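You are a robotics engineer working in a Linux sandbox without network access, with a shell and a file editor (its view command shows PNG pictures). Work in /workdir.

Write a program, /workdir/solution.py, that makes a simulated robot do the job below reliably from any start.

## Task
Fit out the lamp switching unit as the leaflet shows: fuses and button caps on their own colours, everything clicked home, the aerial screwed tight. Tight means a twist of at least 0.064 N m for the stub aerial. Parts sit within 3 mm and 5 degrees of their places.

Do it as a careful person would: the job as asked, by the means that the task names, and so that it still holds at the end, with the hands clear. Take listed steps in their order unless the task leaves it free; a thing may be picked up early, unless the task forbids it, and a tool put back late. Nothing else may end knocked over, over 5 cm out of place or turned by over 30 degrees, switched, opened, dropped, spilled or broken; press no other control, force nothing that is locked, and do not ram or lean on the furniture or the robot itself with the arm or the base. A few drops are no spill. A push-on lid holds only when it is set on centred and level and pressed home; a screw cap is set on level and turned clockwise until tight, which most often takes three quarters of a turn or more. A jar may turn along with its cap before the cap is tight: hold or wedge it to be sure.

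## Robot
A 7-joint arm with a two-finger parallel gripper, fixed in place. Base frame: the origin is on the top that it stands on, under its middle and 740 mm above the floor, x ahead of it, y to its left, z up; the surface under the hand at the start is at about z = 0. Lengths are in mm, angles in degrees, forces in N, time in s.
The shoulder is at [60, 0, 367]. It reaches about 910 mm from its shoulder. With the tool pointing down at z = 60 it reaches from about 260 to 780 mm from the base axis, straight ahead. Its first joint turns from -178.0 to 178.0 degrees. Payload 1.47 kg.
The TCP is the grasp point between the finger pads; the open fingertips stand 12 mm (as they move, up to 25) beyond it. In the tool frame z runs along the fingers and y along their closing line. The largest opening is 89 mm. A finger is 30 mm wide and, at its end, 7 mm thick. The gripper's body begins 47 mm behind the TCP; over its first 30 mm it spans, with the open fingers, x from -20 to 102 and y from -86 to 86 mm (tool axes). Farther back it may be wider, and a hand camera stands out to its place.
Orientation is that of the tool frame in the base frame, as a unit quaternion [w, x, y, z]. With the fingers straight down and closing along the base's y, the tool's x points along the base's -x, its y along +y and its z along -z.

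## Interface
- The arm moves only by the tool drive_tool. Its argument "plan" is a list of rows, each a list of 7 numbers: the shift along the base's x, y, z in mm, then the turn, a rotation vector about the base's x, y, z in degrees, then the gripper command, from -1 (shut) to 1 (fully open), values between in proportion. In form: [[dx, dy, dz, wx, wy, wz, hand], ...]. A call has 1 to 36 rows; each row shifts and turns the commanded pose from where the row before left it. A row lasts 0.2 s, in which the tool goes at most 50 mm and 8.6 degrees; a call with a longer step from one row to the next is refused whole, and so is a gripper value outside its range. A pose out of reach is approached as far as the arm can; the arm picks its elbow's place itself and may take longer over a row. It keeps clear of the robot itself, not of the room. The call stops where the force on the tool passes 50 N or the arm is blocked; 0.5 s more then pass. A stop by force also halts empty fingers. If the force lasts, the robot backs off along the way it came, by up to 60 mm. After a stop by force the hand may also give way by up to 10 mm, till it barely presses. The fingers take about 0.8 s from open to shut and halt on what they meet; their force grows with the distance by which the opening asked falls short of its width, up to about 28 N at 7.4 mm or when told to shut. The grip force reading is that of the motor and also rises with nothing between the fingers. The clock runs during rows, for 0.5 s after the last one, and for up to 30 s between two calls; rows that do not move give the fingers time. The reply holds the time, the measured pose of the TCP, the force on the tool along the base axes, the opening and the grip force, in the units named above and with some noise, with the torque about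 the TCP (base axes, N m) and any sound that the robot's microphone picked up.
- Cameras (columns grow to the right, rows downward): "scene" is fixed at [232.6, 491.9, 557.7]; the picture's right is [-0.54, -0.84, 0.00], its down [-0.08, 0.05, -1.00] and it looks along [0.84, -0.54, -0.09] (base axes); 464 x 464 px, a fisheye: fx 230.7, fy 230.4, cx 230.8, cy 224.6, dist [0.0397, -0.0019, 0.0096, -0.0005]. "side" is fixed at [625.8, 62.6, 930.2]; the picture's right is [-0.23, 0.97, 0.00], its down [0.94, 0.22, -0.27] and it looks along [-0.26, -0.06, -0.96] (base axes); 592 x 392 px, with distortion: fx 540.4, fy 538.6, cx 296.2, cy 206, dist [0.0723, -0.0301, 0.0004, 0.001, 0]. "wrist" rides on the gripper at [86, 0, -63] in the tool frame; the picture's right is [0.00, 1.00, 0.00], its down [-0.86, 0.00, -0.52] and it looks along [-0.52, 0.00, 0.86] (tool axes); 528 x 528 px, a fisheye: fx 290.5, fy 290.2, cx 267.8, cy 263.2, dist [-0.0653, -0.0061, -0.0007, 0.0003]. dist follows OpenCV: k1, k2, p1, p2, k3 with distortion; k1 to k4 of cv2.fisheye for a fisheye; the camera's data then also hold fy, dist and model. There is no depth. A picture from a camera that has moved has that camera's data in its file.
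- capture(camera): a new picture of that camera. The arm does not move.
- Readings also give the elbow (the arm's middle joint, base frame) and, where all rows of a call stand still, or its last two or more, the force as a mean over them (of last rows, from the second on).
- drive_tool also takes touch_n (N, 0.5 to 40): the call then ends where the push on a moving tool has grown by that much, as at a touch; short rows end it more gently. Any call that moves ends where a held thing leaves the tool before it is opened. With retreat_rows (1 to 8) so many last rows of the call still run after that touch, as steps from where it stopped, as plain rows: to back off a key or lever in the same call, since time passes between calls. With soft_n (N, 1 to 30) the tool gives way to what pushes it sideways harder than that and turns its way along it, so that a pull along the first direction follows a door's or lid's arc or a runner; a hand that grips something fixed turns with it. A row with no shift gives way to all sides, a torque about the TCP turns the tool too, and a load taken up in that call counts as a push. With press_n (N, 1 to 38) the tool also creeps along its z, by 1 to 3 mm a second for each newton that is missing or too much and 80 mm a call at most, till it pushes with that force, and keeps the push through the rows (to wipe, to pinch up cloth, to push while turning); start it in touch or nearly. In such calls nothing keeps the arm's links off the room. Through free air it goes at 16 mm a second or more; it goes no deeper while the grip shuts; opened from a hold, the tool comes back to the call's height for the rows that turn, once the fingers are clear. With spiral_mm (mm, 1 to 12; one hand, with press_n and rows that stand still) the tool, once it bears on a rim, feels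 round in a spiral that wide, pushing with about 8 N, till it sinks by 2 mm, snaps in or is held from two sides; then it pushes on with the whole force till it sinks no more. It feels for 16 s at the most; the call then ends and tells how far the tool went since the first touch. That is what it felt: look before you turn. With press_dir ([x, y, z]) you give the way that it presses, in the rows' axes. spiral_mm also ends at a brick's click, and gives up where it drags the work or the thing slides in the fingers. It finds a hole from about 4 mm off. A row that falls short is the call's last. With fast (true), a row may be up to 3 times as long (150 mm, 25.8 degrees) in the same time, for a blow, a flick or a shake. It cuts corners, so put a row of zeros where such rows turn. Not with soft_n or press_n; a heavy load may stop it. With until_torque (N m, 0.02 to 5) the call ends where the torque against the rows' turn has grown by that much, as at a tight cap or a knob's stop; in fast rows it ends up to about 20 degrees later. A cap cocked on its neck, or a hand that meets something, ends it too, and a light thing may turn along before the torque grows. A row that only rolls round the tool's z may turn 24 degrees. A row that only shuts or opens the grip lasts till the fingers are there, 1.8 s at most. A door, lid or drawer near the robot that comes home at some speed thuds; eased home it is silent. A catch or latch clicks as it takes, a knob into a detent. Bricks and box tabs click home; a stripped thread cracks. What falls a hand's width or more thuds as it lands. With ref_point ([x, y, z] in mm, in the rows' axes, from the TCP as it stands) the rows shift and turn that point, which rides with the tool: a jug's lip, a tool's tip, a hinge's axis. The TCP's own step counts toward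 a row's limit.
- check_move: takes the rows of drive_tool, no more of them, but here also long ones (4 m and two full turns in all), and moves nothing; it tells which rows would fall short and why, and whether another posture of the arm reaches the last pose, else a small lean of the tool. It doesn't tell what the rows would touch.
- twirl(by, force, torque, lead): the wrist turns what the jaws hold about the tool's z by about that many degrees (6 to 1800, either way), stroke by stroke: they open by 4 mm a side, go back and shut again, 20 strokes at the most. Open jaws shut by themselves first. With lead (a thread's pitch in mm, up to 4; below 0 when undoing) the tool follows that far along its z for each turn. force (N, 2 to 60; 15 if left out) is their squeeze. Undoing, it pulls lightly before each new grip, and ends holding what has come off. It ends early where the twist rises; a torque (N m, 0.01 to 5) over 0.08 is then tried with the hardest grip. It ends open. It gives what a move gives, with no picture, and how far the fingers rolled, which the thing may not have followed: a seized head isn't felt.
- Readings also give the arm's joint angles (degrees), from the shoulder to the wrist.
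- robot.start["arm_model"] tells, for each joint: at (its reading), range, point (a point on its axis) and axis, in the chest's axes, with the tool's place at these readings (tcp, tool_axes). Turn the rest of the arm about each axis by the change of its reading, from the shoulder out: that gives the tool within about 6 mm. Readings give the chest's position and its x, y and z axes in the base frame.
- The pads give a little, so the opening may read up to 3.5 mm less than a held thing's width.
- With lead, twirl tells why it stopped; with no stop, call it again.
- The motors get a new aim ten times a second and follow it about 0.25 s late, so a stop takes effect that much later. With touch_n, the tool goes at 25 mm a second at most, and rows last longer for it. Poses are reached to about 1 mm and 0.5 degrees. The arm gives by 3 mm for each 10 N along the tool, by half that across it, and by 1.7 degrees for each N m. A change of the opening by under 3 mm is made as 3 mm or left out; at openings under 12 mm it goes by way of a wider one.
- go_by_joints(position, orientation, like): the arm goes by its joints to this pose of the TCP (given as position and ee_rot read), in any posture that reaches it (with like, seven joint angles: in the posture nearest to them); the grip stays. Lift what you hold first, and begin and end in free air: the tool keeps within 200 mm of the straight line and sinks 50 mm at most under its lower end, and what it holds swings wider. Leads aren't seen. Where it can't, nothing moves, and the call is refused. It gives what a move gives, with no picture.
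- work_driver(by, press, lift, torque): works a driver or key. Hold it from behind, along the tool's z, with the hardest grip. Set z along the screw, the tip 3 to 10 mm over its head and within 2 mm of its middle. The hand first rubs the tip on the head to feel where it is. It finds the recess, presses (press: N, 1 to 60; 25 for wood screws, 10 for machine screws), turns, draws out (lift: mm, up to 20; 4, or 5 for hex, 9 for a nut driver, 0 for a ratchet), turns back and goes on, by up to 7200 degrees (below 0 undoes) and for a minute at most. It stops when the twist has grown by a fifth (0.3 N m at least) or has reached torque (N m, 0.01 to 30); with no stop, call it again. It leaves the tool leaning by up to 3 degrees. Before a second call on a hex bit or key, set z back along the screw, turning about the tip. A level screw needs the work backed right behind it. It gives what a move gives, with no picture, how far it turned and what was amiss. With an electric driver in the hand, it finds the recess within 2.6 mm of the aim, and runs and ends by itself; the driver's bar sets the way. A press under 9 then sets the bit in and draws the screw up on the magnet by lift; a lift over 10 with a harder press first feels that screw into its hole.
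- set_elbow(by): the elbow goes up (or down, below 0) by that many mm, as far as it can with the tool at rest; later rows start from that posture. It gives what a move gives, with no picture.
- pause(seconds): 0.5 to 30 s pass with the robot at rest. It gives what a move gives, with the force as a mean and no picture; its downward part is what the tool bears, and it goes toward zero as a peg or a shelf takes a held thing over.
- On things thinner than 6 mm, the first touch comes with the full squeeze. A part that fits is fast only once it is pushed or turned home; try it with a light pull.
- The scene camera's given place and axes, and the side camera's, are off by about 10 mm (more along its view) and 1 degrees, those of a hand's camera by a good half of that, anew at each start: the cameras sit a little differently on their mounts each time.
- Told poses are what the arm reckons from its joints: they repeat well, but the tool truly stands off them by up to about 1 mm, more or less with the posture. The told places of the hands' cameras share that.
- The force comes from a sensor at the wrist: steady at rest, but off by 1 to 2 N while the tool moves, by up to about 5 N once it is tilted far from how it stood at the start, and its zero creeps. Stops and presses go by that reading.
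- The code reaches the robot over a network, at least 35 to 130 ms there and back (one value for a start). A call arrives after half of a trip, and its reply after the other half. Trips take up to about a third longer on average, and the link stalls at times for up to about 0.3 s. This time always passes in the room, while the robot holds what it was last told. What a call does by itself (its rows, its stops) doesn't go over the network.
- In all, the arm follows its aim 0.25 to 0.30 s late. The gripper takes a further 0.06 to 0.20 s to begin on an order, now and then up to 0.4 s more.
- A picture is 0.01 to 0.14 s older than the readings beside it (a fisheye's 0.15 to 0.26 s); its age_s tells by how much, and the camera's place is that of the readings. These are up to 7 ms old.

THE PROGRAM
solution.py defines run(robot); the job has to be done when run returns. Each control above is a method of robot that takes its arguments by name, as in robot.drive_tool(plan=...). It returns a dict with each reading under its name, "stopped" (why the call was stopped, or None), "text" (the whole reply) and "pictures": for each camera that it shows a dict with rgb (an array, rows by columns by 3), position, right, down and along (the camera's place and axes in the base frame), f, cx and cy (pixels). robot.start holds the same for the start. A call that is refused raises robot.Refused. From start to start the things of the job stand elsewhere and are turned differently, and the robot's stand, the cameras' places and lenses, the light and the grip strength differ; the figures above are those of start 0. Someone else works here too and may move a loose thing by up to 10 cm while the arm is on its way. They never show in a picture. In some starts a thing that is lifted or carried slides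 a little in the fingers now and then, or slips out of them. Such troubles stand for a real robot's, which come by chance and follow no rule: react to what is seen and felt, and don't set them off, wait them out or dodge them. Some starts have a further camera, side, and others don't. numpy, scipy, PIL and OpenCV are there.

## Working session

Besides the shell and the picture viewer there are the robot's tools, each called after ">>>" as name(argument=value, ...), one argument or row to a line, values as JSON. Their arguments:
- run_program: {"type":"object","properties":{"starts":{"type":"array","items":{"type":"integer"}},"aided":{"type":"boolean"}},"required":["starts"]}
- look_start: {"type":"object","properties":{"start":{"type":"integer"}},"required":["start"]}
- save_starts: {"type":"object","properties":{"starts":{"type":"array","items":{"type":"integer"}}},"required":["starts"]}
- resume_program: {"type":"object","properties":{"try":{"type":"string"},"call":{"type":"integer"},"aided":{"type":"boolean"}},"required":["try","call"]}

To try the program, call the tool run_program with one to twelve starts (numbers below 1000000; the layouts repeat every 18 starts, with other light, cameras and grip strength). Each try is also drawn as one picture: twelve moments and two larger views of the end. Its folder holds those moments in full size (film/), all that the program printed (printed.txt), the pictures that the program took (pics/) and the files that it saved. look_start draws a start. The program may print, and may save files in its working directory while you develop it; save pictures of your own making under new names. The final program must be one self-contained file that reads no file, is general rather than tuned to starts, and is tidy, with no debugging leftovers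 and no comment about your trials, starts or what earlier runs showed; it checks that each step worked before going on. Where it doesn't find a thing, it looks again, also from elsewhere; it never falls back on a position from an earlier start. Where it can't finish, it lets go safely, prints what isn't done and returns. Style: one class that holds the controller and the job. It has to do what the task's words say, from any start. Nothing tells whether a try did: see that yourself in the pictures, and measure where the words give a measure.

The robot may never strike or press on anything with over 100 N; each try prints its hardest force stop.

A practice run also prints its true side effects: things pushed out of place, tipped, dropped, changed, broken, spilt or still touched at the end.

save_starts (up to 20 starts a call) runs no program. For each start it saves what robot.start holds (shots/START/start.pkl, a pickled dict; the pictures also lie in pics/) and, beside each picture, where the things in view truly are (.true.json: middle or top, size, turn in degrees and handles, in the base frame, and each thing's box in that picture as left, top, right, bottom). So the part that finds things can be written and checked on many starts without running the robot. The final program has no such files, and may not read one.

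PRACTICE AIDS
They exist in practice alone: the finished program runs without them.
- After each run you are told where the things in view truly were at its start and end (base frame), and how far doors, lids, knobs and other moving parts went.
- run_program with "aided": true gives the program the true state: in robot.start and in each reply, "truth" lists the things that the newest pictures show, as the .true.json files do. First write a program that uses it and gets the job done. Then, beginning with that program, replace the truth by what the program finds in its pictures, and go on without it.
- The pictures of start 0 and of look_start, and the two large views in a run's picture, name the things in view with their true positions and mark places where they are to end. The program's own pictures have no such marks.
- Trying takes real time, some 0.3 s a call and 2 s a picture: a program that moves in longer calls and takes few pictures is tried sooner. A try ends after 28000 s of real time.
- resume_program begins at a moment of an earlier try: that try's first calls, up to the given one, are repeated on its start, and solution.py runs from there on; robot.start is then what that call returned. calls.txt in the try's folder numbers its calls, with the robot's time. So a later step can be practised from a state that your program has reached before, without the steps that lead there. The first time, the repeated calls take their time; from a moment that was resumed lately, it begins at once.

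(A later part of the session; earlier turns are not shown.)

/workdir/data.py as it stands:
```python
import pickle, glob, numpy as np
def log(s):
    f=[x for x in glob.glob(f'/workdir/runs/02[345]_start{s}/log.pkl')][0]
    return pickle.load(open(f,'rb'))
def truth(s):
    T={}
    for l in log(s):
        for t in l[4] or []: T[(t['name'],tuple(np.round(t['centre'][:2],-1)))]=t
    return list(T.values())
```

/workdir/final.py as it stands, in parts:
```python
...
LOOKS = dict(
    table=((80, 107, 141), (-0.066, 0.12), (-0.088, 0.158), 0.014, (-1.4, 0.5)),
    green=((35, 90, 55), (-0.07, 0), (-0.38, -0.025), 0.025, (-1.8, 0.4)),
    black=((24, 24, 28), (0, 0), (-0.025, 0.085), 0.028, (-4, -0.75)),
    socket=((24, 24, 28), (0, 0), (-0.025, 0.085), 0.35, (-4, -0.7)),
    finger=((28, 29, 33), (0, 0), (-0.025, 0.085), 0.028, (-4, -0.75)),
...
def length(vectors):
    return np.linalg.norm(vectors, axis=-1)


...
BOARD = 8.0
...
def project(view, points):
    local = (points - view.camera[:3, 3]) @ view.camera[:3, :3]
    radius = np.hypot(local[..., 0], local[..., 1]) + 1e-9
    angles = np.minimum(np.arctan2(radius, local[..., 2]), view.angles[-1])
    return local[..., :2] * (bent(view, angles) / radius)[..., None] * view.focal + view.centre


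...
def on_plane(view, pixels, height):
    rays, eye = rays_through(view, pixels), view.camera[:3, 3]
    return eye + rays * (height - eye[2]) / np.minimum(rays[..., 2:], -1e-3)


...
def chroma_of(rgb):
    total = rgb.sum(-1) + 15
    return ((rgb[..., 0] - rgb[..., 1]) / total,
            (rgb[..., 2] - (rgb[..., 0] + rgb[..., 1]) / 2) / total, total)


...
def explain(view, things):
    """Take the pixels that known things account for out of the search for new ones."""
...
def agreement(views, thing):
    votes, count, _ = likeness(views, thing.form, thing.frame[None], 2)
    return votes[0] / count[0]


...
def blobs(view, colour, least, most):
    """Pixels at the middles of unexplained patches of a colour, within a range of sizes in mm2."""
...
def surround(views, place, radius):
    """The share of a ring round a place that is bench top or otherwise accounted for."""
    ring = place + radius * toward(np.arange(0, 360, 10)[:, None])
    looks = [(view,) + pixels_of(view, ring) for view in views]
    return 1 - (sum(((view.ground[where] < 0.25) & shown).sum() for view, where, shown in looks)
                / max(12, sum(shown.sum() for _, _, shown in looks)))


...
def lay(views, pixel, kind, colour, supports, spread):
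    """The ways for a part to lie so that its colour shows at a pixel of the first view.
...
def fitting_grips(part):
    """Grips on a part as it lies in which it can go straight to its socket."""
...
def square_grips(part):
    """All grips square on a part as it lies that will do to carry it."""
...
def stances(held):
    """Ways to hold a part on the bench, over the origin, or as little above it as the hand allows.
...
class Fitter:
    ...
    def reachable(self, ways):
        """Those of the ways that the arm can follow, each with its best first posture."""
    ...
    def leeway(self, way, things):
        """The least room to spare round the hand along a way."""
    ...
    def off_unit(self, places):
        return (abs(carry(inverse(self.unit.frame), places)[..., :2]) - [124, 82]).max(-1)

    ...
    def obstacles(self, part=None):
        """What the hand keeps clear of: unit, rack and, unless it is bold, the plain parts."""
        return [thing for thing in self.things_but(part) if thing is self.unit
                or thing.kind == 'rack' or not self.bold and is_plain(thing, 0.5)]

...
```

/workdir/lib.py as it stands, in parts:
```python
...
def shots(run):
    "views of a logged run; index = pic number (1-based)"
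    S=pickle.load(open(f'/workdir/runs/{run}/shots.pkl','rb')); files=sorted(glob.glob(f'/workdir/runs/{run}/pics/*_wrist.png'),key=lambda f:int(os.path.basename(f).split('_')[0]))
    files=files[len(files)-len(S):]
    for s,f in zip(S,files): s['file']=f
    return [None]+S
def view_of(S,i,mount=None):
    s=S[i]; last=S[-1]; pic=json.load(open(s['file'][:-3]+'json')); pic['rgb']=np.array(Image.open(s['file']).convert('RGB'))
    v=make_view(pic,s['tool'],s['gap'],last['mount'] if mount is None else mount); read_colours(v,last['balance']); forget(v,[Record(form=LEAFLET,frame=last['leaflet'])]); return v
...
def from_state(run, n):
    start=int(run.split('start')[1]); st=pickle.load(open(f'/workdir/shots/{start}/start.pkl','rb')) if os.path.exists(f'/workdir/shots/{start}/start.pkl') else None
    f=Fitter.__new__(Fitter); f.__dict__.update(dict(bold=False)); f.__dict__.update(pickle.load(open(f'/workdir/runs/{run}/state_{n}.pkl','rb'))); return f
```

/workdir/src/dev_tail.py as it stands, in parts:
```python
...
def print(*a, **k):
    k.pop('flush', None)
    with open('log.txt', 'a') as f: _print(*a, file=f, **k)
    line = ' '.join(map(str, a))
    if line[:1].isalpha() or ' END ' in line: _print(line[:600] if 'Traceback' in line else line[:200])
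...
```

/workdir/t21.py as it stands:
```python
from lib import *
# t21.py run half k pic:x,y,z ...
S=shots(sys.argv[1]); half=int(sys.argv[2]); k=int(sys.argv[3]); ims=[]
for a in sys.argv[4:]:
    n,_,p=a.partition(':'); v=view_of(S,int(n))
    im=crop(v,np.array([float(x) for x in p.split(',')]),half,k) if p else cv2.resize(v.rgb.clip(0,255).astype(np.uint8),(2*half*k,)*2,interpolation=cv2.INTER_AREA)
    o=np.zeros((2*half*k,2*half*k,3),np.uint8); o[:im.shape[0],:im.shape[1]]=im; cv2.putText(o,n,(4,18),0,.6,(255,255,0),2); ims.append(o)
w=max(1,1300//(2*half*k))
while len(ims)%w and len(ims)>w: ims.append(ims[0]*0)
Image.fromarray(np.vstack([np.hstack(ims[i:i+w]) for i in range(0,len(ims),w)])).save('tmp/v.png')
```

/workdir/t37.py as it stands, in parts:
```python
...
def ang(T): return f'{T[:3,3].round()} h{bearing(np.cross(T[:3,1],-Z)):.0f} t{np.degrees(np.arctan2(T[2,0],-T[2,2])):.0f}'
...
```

```bash
cd /workdir && n=$(grep -n "red radio" runs/046_start126/log.txt | head -1 | cut -d: -f1); sed -n "$((n+46)),\$p" runs/046_start126/log.txt | grep -e "redrad" -e "red radio" -e "pick" | sed -e 's/  */ /g' -e 's/\[ /[/g' -e 's/| braaer[^|]*//' | cut -c1-170 | awk 'NR<=25 || NR%6==0' | head -60; python t21.py 046_start126 50 3 82:417,-86,14 83:417,-86,14 84:417,-86,14 85:417,-86,14 86:417,-86,14 88:417,-86,14 90:417,-86,14 91:417,-86,14
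```

```text
red radio: it is not to be found
red radio: it is not to be found
red radio: it is not to be found
red radio: it is not to be found
 pic141 stock: braaer[501.2 -253.3 6. ] up[0. 1. -0.1] m0.42 s0.86 | redrad[416.6 -85.4 13.5] up[0. 0. -1.] m0.18 s0.58
red radio: it is not to be found
 pic156 stock: braaer[502.4 -254.3 6. ] up[0. 1. -0.1] m0.53 s0.69 | redrad[420.5 -87.7 22. ] up[-0. -0. -1.] m0.15 s0.49
 pic163 stock: braaer[500.9 -254.4 6. ] up[0. 1. -0.1] m0.41 s0.88 | redrad[417.9 -86.7 22. ] up[0. 0. -1.] m0.17 s0.70
 pic166 stock: braaer[502.3 -252.5 6. ] up[0. 1. -0.1] m0.39 s0.96 | redrad[424.5 -82.8 27.3] up[-1. -0. 0.3] m0.20 s0.09
 pic169 stock: redrad[418.3 -85.8 13.7] up[-0. 0. -1.] m0.31 s0.79 
red radio: it is not to be found
 pic172 stock: braaer[501.8 -253.2 6. ] up[0. 1. -0.1] m0.45 s0.96 | redrad[423.5 -84.9 18.8] up[-1. -0. 0.3] m0.16 s0.12
 pic173 stock: redrad[414.2 -84.3 18.7] up[-1. 0. 0.3] m0.23 s0.07
#1026 t1579/1971 FOUND redrad[417.2 -86.1 16.6] up[-0.4 -0. -0.9] m0.32 s0.70 propped []
#1033 t1590/1983 pick pic175 redrad[417.4 -86.2 16.6] up[-0.4 -0. -0.9] m0.49 s0.67 CARRY tot10.1 [411. -94. 38.] h50 t48 gap45 q [-56. 46. -2. 130. -110. -51. 5.]
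#1056 t1636/2033 put down redrad[440. -210. 11.4] up[-1. -0. 0.2] m1.00 s1.00
red radio: it is not to be found
red radio: it is not to be found
 pic210 stock: redrad[437.6 -211.6 11.3] up[1. 0. 0.3] m0.17 s0.90 
 pic211 stock: braaer[501.2 -253.2 6. ] up[0. 1. -0.1] m0.54 s0.69 | redrad[438.1 -210.7 11.3] up[1. -0. 0.3] m0.31 s0.74
#1203 t1867/2242 FOUND redrad[438.1 -210.7 11.3] up[1. -0. 0.3] m0.31 s0.74 []
red radio: it is not where it was
 pic214 stock: braaer[502.5 -254.4 6. ] up[0. 1. -0.1] m0.47 s0.86 | redrad[439.2 -211.2 11.3] up[1. -0. 0.3] m0.25 s0.72
#1213 t1881/2258 FOUND redrad[439.2 -211.2 11.3] up[1. -0. 0.3] m0.25 s0.72 []
#1216 t1887/2265 pick pic215 redrad[438.7 -210.6 11.3] up[1. -0. 0.3] m0.14 s0.48 CARRY tot2.0 [439. -210. 25.] h-30 t-0 gap52 q [-29. 21. -0. 136. 1. 23. 1.]
 pic257 stock: redrad[511.5 -149. 11.3] up[1. -0. 0.3] m0.23 s0.86 
red radio: it is not to be found
 pic301 stock: redrad[510. -150.9 11.3] up[1. -0. 0.3] m0.17 s0.73 
 pic341 stock: redrad[510.2 -150.4 11.3] up[1. 0. 0.3] m0.21 s0.75 
```

View /workdir/tmp/v.png

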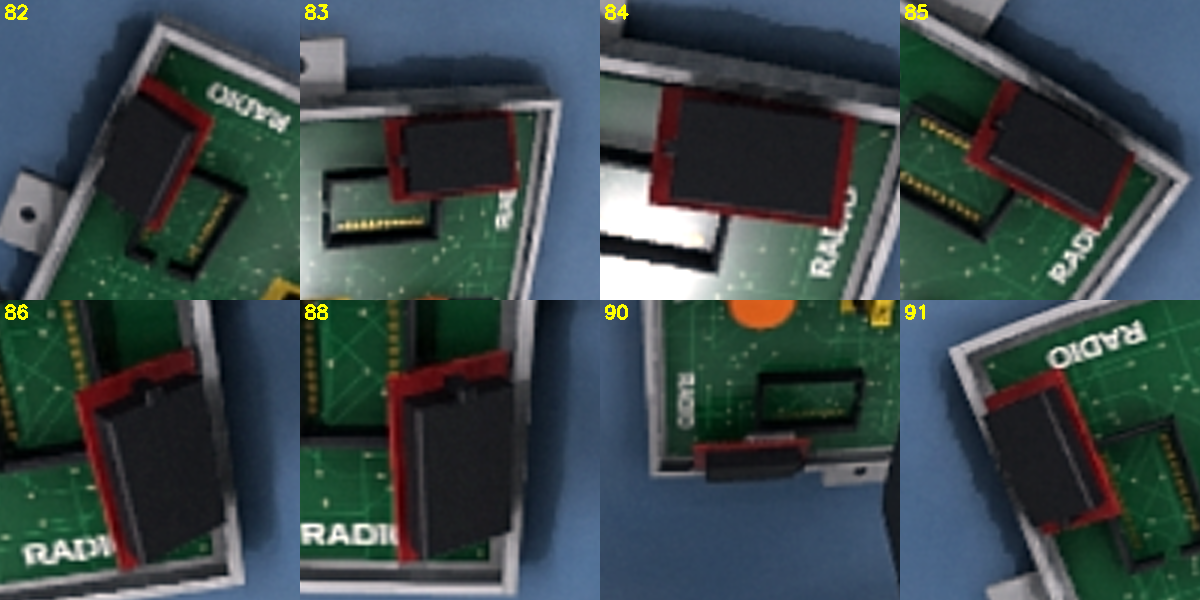

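```bash
cd /workdir && grep -n -A12 "put down redrad\[ 440\|put down redrad\[440" runs/046_start126/log.txt | sed -e 's/  */ /g' -e 's/\[ /[/g' | cut -c1-200; grep -A8 "pick pic215" runs/046_start126/log.txt | sed -e 's/  */ /g' -e 's/\[ /[/g' | cut -c1-200; python t21.py 046_start126 50 3 177:438,-211,11 178:438,-211,11 179:438,-211,11 210:438,-211,11 211:438,-211,11 215:438,-211,11 217:510,-150,11 218:510,-150,11 219:510,-150,11 257:510,-150,11 258:510,-150,11 302:510,-150,11; ls runs/046_start126/state_* | sed 's/.*state_//;s/.pkl//' | sort -n | tr '\n' ' '
```

```text
417:#1056 t1636/2033 put down redrad[440. -210. 11.4] up[-1. -0. 0.2] m1.00 s1.00
418- pic177 stock: braaer[500.6 -253.4 6. ] up[-0. 1. -0.1] m0.55 s0.74
419- pic178 unit True sup0.80 agree0.35 [1.2 0.2 -0.1] 0.00
420- pic178 stock: braaer[502.7 -253.3 6. ] up[0. 1. -0.1] m0.46 s0.69
421-#1062 t1642/2040 search pic178 [487. -233. 169.] h-26 t0
422- pic179 unit True sup0.85 agree0.37 [-0.7 1.6 0.5] -0.26
423- pic179 stock: braaer[353. -112.8 22. ] up[-0. 1. -0.1] m0.21 s0.00
424-#1064 t1644/2043 search pic179 [226. -192. 139.] h-6 t-20
425- pic180 stock: 
426-#1068 t1651/2050 search pic180 [-19. 286. 140.] h100 t-20
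427- pic181 stock: braaer[501.8 -254.5 6. ] up[0. 1. -0.1] m0.44 s0.68
428-#1075 t1664/2060 search pic181 [681. -304. 168.] h124 t0
429- pic182 unit True sup0.66 agree0.30 [-0.8 -1. -0.9] 0.31
#1216 t1887/2265 pick pic215 redrad[438.7 -210.6 11.3] up[1. -0. 0.3] m0.14 s0.48 CARRY tot2.0 [439. -210. 25.] h-30 t-0 gap52 q [-29. 21. -0. 136. 1. 23. 1.]
 gap 40.0 hold-planned [-0. -0. -0.] [-0.1 -0. -0.8]
#1235 t1926/2301 put down redrad[510. -150. 11.4] up[1. -0. 0.2] m1.00 s1.00
 pic217 stock: braaer[501.3 -253.7 6. ] up[0. 1. -0.1] m0.44 s0.96
 pic218 unit True sup0.73 agree0.31 [-0. -1.7 0. ] -0.22
 pic218 stock: braaer[501.8 -254. 6. ] up[0. 1. -0.1] m0.39 s0.90
#1240 t1932/2307 search pic218 [561. -166. 169.] h-16 t0
 pic219 unit True sup0.83 agree0.39 [-0.5 0.5 0.3] 0.03
 pic219 stock: 
24 45 78 96 103 124 128 155 194 211 218 239 275 293 322 341 370 390 419 439 469 502 510 530 563 583 617 637 645 667 674 694 697 741 801 859 925 978 1018 1045 1056 1122 1188 1210 1228 1235 1308 1372 1429 1487 1532 1559 1621 1678 Traceback (most recent call last):
  File "/workdir/t21.py", line 7, in <module>
    o=np.zeros((2*half*k,2*half*k,3),np.uint8); o[:im.shape[0],:im.shape[1]]=im; cv2.putText(o,n,(4,18),0,.6,(255,255,0),2); ims.append(o)
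                                                ~^^^^^^^^^^^^^^^^^^^^^^^^^^^
ValueError: could not broadcast input array from shape (1538,300,3) into shape (300,300,3)
```

View /workdir/tmp/v.png

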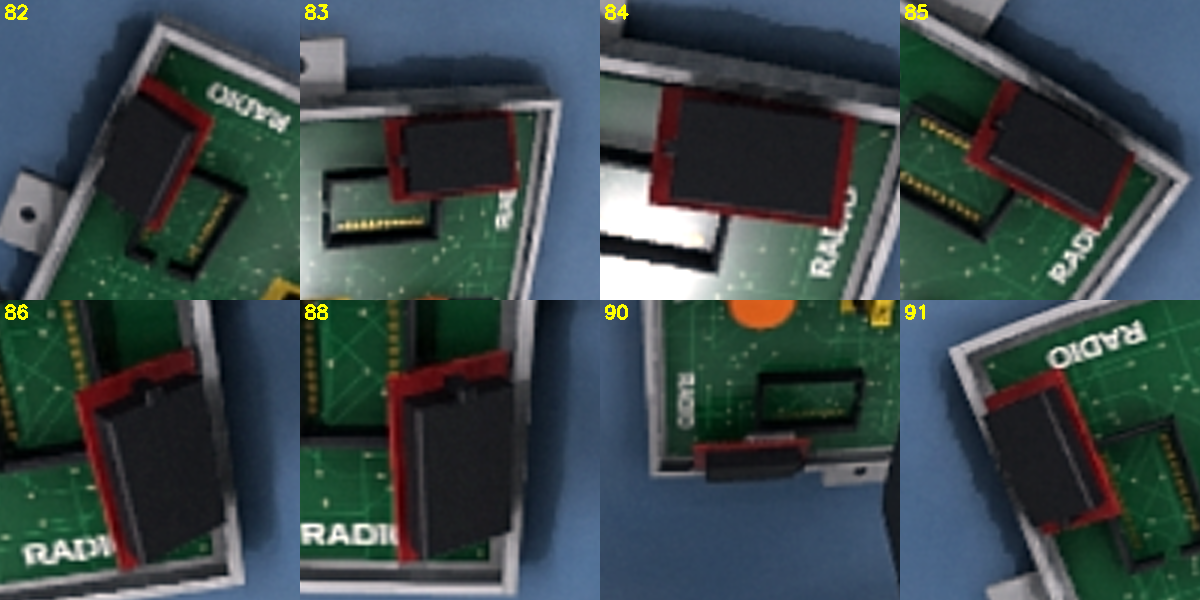

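```bash
cd /workdir && python t21.py 046_start126 50 3 177:438,-211,11 178:438,-211,11 210:438,-211,11 211:438,-211,11 215:438,-211,11 217:510,-150,11 218:510,-150,11 257:510,-150,11 
```

```text
(no output)
```

View /workdir/tmp/v.png

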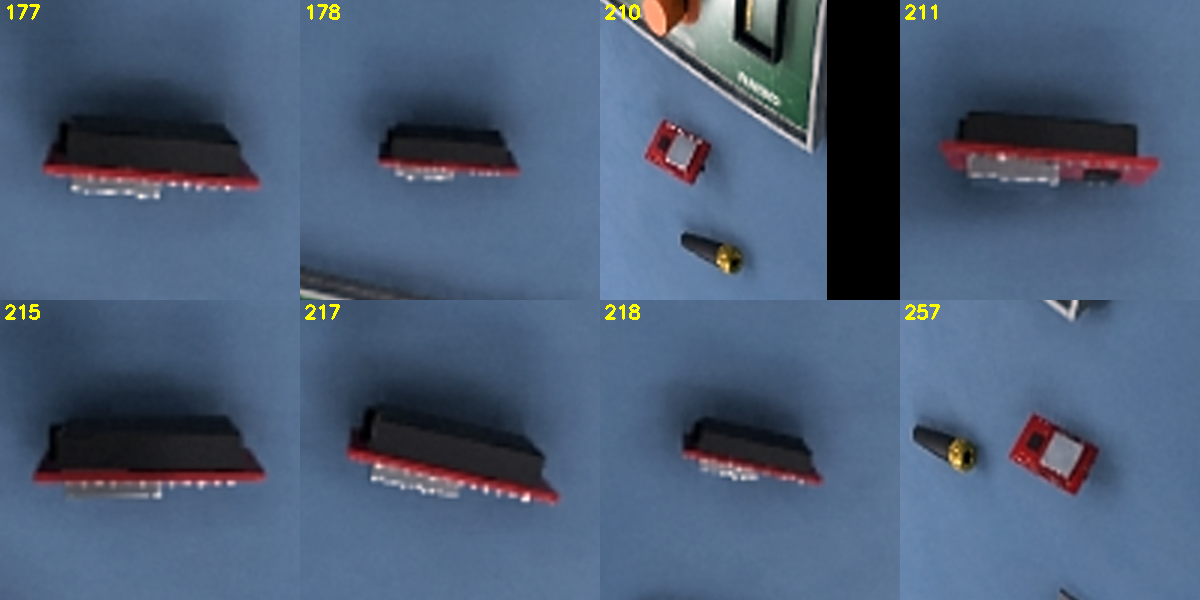

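```bash
cd /workdir && cat > t52.py <<'EOF'
from lib import *
run='046_start126'; S=shots(run)
for n,at,st in ((84,(417,-86,14),697),(86,(417,-86,14),697),(88,(417,-86,14),697),(82,(417,-86,14),697),(177,(438,-211,11),1056),(178,(438,-211,11),1056),(217,(510,-150,11),1235),(218,(510,-150,11),1235)):
    f=from_state(run,st); at=np.array(at,float); v=view_of(S,n); explain(v,[f.unit])
    b=blobs(v,'red',1,1800); pl=on_plane(v,b,7) if len(b) else np.zeros((0,3)); near=length(pl-at)<40
    b2=blobs(v,'red',20,1800)
    print(n,'blobs',pl[near].round(),'big',[p.round() for p in (on_plane(v,b2,7) if len(b2) else []) if length(p-at)<40])
    for px,p in zip(b[near],pl[near]):
        G=lay([v],px,'radio','red',[0] if f.off_unit(p)>0 else [BOARD,16],(2.5,2.5,0,0,0,7))
        print('    surround %.2f'%surround([v],p,42),[(g.frame[2,:3].round(1).tolist(),round(g.votes),round(agreement([v],g),2)) for g in G])
    c=np.round(project(v,at)).astype(int)
    if n in (177,84):
        for dy in range(-14,15,2): 
            p=v.rgb[c[1]+dy,c[0]]; print('      ',dy,p.round(),np.array(chroma_of(p)), {m:round(float(v.suits[i][c[1]+dy,c[0]]),2) for i,m in enumerate(LOOKS) if v.suits[i][c[1]+dy,c[0]]>.2 and m in('black','red','metal','table')},round(float(v.ground[c[1]+dy,c[0]]),2))
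EOF
python t52.py; cat t44.py
```

```text
84 blobs [[ 403.  -77.    7.]
 [ 424.  -81.    7.]
 [ 423. -104.    7.]
 [ 400.  -97.    7.]] big [array([403., -77.,   7.]), array([ 423., -104.,    7.])]
    surround 0.77 [([1.0, 0.0, 0.3], 139, np.float64(0.09)), ([0.0, 0.0, -1.0], 42, np.float64(0.02)), ([-1.0, 0.0, 0.3], 26, np.float64(0.02)), ([0.0, 0.0, 1.0], -570, np.float64(-0.18))]
    surround 0.84 [([0.0, 0.0, -1.0], 518, np.float64(0.2)), ([-1.0, 0.0, 0.3], 17, np.float64(0.01)), ([1.0, 0.0, 0.3], -82, np.float64(-0.03)), ([0.0, 0.0, 1.0], -589, np.float64(-0.2))]
    surround 0.79 [([1.0, 0.0, 0.3], 296, np.float64(0.2)), ([-1.0, 0.0, 0.3], 293, np.float64(0.2)), ([0.0, 0.0, -1.0], 160, np.float64(0.08)), ([0.0, 0.0, 1.0], -225, np.float64(-0.1))]
    surround 0.81 [([0.0, 0.0, -1.0], 168, np.float64(0.07)), ([1.0, 0.0, 0.3], 153, np.float64(0.14)), ([-1.0, 0.0, 0.3], 108, np.float64(0.08)), ([0.0, 0.0, 1.0], -38, np.float64(-0.01))]
       -14 [24. 23. 26.] [ 0.02  0.03 87.85] {'black': 0.48} 0.0
       -12 [27. 29. 33.] [ -0.02   0.05 104.47] {'black': 0.99} 0.02
       -10 [26. 28. 32.] [ -0.03   0.05 101.02] {'black': 0.99} 0.02
       -8 [26. 27. 31.] [-0.02  0.05 98.85] {'black': 1.0} 0.01
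       -6 [27. 28. 32.] [ -0.01   0.05 102.3 ] {'black': 0.99} 0.01
       -4 [29. 29. 32.] [  0.     0.03 105.98] {'black': 0.99} 0.01
       -2 [27. 28. 32.] [ -0.01   0.05 102.3 ] {'black': 1.0} 0.01
       0 [28. 28. 31.] [ -0.     0.03 102.53] {'black': 0.98} 0.01
       2 [31. 30. 33.] [  0.     0.03 109.42] {'black': 0.95} 0.01
       4 [28. 29. 33.] [ -0.01   0.04 105.75] {'black': 1.0} 0.01
       6 [29. 30. 33.] [ -0.01   0.03 108.15] {'black': 1.0} 0.02
       8 [29. 30. 34.] [ -0.01   0.04 109.19] {'black': 1.0} 0.02
       10 [31. 32. 34.] [ -0.01   0.03 111.59] {'black': 1.0} 0.02
       12 [29. 30. 33.] [ -0.01   0.03 108.15] {'black': 1.0} 0.02
       14 [29. 29. 34.] [  0.     0.05 108.06] {'black': 0.98} 0.01
86 blobs [[412. -89.   7.]] big [array([412., -89.,   7.])]
    surround 1.00 [([1.0, 0.0, 0.3], 248, np.float64(0.12)), ([-1.0, 0.0, 0.3], 197, np.float64(0.14)), ([0.0, 0.0, -1.0], 134, np.float64(0.05)), ([0.0, 0.0, 1.0], -413, np.float64(-0.14))]
88 blobs [[412. -88.   7.]] big [array([412., -88.,   7.])]
    surround 1.00 [([1.0, 0.0, 0.3], 235, np.float64(0.11)), ([-1.0, 0.0, 0.3], 183, np.float64(0.14)), ([0.0, 0.0, -1.0], 144, np.float64(0.06)), ([0.0, 0.0, 1.0], -389, np.float64(-0.15))]
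82 blobs [[420. -95.   7.]] big [array([420., -95.,   7.])]
    surround 1.00 [([0.0, 0.0, -1.0], 135, np.float64(0.13)), ([-1.0, 0.0, 0.3], 89, np.float64(0.15)), ([1.0, 0.0, 0.3], 85, np.float64(0.14)), ([0.0, 0.0, 1.0], -446, np.float64(-0.35))]
177 blobs [[ 432. -207.    7.]] big [array([ 432., -207.,    7.])]
    surround 1.00 [([1.0, 0.0, 0.3], 277, np.float64(0.17)), ([-1.0, 0.0, 0.3], 222, np.float64(0.14)), ([0.0, 0.0, -1.0], -1013, np.float64(-0.34)), ([0.0, 0.0, 1.0], -1065, np.float64(-0.38))]
       -14 [24. 34. 48.] [ -0.08   0.16 121.21] {'table': 0.99} 0.99
       -12 [23. 31. 42.] [ -0.08   0.13 110.57] {'table': 1.0} 1.0
       -10 [15. 21. 31.] [-0.08  0.16 81.45] {'table': 0.99} 0.99
       -8 [15. 20. 27.] [-0.07  0.12 76.74] {'table': 0.91} 0.91
       -6 [14. 19. 25.] [-0.07  0.12 72.74] {'table': 0.44, 'black': 0.34} 0.44
       -4 [25. 26. 30.] [-0.01  0.04 95.76] {'black': 1.0} 0.0
       -2 [33. 33. 36.] [ -0.     0.03 117.22] {'black': 0.94} 0.0
       0 [33. 32. 35.] [  0.01   0.02 115.29] {'black': 0.93} 0.0
       2 [31. 31. 34.] [ -0.     0.03 111.09] {'black': 0.97} 0.0
       4 [32. 30. 33.] [  0.02   0.02 110.3 ] {'black': 0.53} 0.0
       6 [53. 20. 24.] [  0.3   -0.11 112.54] {'red': 0.85} 0.0
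       8 [132.  39.  45.] [  0.4   -0.18 230.34] {'red': 0.99} 0.0
       10 [141.  86.  93.] [  0.16  -0.06 334.85] {'red': 0.96} 0.0
       12 [123. 118. 127.] [  0.01   0.02 383.14] {'metal': 0.7} 0.0
       14 [119. 124. 136.] [ -0.01   0.04 395.03] {'metal': 0.99} 0.0
178 blobs [[ 433. -206.    7.]] big [array([ 433., -206.,    7.])]
    surround 1.00 [([1.0, 0.0, 0.3], 81, np.float64(0.11)), ([-1.0, 0.0, 0.3], 28, np.float64(0.04)), ([0.0, 0.0, -1.0], -413, np.float64(-0.31)), ([0.0, 0.0, 1.0], -448, np.float64(-0.35))]
217 blobs [[ 503. -148.    7.]] big [array([ 503., -148.,    7.])]
    surround 1.00 [([1.0, 0.0, 0.3], 283, np.float64(0.18)), ([-1.0, 0.0, 0.3], 202, np.float64(0.13)), ([0.0, 0.0, -1.0], -1018, np.float64(-0.34)), ([0.0, 0.0, 1.0], -1086, np.float64(-0.38))]
218 blobs [[ 504. -147.    7.]] big [array([ 504., -147.,    7.])]
    surround 1.00 [([1.0, 0.0, 0.3], 46, np.float64(0.06)), ([-1.0, 0.0, 0.3], 42, np.float64(0.06)), ([0.0, 0.0, 1.0], -500, np.float64(-0.39)), ([0.0, 0.0, -1.0], -502, np.float64(-0.38))]
from t37 import *
import time
f=from_state(sys.argv[1],int(sys.argv[2])); seat=f.seats[int(sys.argv[3])]
part=max([p for p in f.loose if (p.kind,p.colour)==(seat.kind,seat.colour)],key=lambda p:p.match); print(middle_of(part))
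t=time.time(); sl=f.slides(part); print([s.round()[:2].tolist() for s in sl],time.time()-t)
for w in itertools.islice(f.grips(part,seat),7):
    print('drag' if not w.held else 'grip',ang(w.path[-3]),w.path[-1][:3,2],(w.path[-1]-w.path[-3])[:3,3],round(w.total,1),w.posture.round(),round(time.time()-t,1))
```

```bash
cd /workdir && cp -r src src_046 && cat t37.py | head -40; python t44.py 046_start126 1210 9; cat > t53.py <<'EOF'
from t37 import *
f=from_state('046_start126',1210); seat=f.seats[9]
part=max([p for p in f.loose if (p.kind,p.colour)==(seat.kind,seat.colour)],key=lambda p:p.match)
print(part.frame)
W=fitting_grips(part); print(len(W))
for w in W[::3]: print(ang(w.path[-1]),round(f.leeway(w,f.obstacles(part)),1),len(f.reachable([w])))
W=square_grips(part); seen=set()
for w in sorted(W,key=lambda w:w.cost):
    k=(ang(w.path[-1]).split('t')[-1],tuple(abs(w.held.axis)))
    if k in seen: continue
    seen.add(k); print(k,round(w.cost,1),[(round(s.cost,1),(s.tool@w.held.hold)[2,:3].round(1).tolist()) for s in stances(w.held)])
EOF
python t53.py
```

```text
from lib import *
def why(f,way,things):
    out={}
    for gap in way.gaps:
        for nm,points,margin in zip(('fing','body'),hand_points(round(gap)),(0.6,5)):
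            P=carry(np.array(way.path),points).reshape(-1,3); cell=f.cell_of(P); h=P[:,2]
            c=dict(stand=distance(STAND,P).min()-3,wall=(f.to_wall[cell]-50*(h>130)).min()-3,clutter=np.maximum(f.to_clutter[cell],h-115).min()-3,leaf=distance(LEAFLET,carry(inverse(f.leaflet.frame),P)).min()-3)
            if nm=='body': c['table']=h.min()-6
            for t in things: c[getattr(t,'kind','unit')+str(middle_of(t)[:2].round())]=distance(t.form,carry(inverse(t.frame),P[P[:,2]<85])).min()-margin if (P[:,2]<85).any() else 9
            for k,v in c.items():
                if v<0: out[nm+':'+k]=round(min(out.get(nm+':'+k,0),v),1)
    if not out and not f.reachable([way]): out['reach']=1
    return out
def ang(T): return f'{T[:3,3].round()} h{bearing(np.cross(T[:3,1],-Z)):.0f} t{np.degrees(np.arctan2(T[2,0],-T[2,2])):.0f}'
def maps(f,name='tmp/v.png'):
    im=np.zeros(f.bare.shape+(3,),np.uint8); im[f.seen]=60; im[f.bench]=(40,40,120); im[f.bare]=(80,110,160); im[f.to_clutter<0]=(255,0,0); im[f.to_wall<0]=(200,200,0)
    im[distance(LEAFLET,carry(inverse(f.leaflet.frame),f.CELLS+3*Z))<0]=255; im[f.off_unit(f.CELLS)<0]=(0,200,0)
    for p in f.loose: im[f.cell_of(middle_of(p))]=(255,0,255)
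    Image.fromarray(cv2.resize(im[::-1,::-1],None,fx=4,fy=4,interpolation=0)).save(name)
if __name__=='__main__':
    from collections import Counter
    f=from_state(sys.argv[1],int(sys.argv[2])); seat=f.seats[int(sys.argv[3])]; maps(f)
    print([(p.colour,p.kind,middle_of(p).round().tolist(),round(p.match,2),round(getattr(p,'support',0),2)) for p in f.loose]); print('leaflet',six(f.leaflet.frame))
    part=max([p for p in f.loose if (p.kind,p.colour)==(seat.kind,seat.colour)],key=lambda p:p.match); things=f.things_but(part)
    for w in fitting_grips(part)[:20:2]:
        print('fit',ang(w.path[-1]),why(f,w,things),'| seat',[why(f,s,things) for s in seatings(w.held,f.home_of(seat))[:2]])
    C=Counter(tuple(sorted(why(f,w,things))) for w in carrying_grips(part)[::3]); print(*C.most_common(12),sep='\n')
[ 437.62 -210.35   11.33]
[] 0.022150039672851562
grip [ 438. -210.   35.] h-32 t0 [ 0.  0. -1.] [  0.     0.   -10.09] 1.7 [-29.  21.  -0. 137.  -0.  23.   2.] 1.6
grip [ 438. -210.   37.] h-32 t0 [ 0.  0. -1.] [ 0.   0.  -9.8] 1.8 [-29.  21.  -0. 137.  -0.  23.   2.] 1.6
grip [ 440. -212.   35.] h-32 t0 [ 0.  0. -1.] [  0.     0.   -10.09] 1.9 [-29.  21.   0. 136.  -0.  23.   2.] 1.6
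[[   0.22    0.52   -0.82  442.56]
 [  -0.14    0.85    0.51 -213.39]
 [   0.97   -0.      0.26    9.78]
 [   0.      0.      0.      1.  ]]
12
[ 426. -203.   29.] h-32 t42 13.2 1
[ 425. -202.   29.] h-32 t42 13.2 1
[ 426. -203.   28.] h-32 t45 10.2 1
[ 424. -202.   28.] h-32 t45 9.9 1
('36', (np.float64(0.0), np.float64(1.0), np.float64(0.0))) 0.8 [(np.float64(-2.0), [-0.0, -0.0, 1.0]), (np.float64(0.0), [1.0, 0.0, 0.2])]
('60', (np.float64(0.0), np.float64(1.0), np.float64(0.0))) 0.8 [(np.float64(-2.0), [-0.0, -0.0, 1.0]), (np.float64(0.0), [1.0, 0.0, 0.2])]
('48', (np.float64(0.0), np.float64(1.0), np.float64(0.0))) 1.0 [(np.float64(-1.6), [-0.0, 0.0, 1.0]), (np.float64(0.0), [1.0, 0.0, 0.2])]
('0', (np.float64(0.0), np.float64(1.0), np.float64(0.0))) 1.4 [(np.float64(0.0), [1.0, -0.0, 0.2])]
('12', (np.float64(0.0), np.float64(1.0), np.float64(0.0))) 1.4 [(np.float64(0.0), [1.0, 0.0, 0.2])]
('-24', (np.float64(0.0), np.float64(1.0), np.float64(0.0))) 1.6 [(np.float64(-2.0), [-0.0, -0.0, 1.0]), (np.float64(0.0), [1.0, 0.0, 0.2])]
('-12', (np.float64(0.0), np.float64(1.0), np.float64(0.0))) 1.6 [(np.float64(-2.0), [-0.0, 0.0, 1.0]), (np.float64(0.0), [1.0, 0.0, 0.2])]
('24', (np.float64(0.0), np.float64(1.0), np.float64(0.0))) 1.7 [(np.float64(0.0), [1.0, 0.0, 0.2])]
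('-36', (np.float64(0.0), np.float64(1.0), np.float64(0.0))) 1.9 [(np.float64(-2.0), [-0.0, -0.0, 1.0]), (np.float64(0.0), [1.0, 0.0, 0.2])]
('12', (np.float64(0.0), np.float64(0.0), np.float64(1.0))) 2.8 [(np.float64(0.0), [1.0, -0.0, -0.0])]
('0', (np.float64(0.0), np.float64(0.0), np.float64(1.0))) 2.9 [(np.float64(0.0), [1.0, -0.0, -0.0])]
('-12', (np.float64(0.0), np.float64(0.0), np.float64(1.0))) 3.0 [(np.float64(0.0), [1.0, -0.0, -0.0])]
('24', (np.float64(0.0), np.float64(0.0), np.float64(1.0))) 3.2 [(np.float64(0.0), [1.0, -0.0, -0.0])]
('-24', (np.float64(0.0), np.float64(0.0), np.float64(1.0))) 3.5 [(np.float64(0.0), [1.0, -0.0, -0.0]), (np.float64(1.9), [0.0, -1.0, 0.0])]
('36', (np.float64(0.0), np.float64(0.0), np.float64(1.0))) 3.6 [(np.float64(0.0), [1.0, -0.0, -0.0])]
('-36', (np.float64(0.0), np.float64(0.0), np.float64(1.0))) 3.9 [(np.float64(0.0), [1.0, -0.0, -0.0]), (np.float64(0.0), [0.0, -1.0, -0.0])]
('48', (np.float64(0.0), np.float64(0.0), np.float64(1.0))) 4.1 [(np.float64(0.0), [1.0, -0.0, -0.0]), (np.float64(0.0), [0.0, -1.0, 0.0])]
('60', (np.float64(0.0), np.float64(0.0), np.float64(1.0))) 4.6 [(np.float64(0.0), [1.0, -0.0, -0.0]), (np.float64(0.0), [0.0, -1.0, 0.0])]
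```

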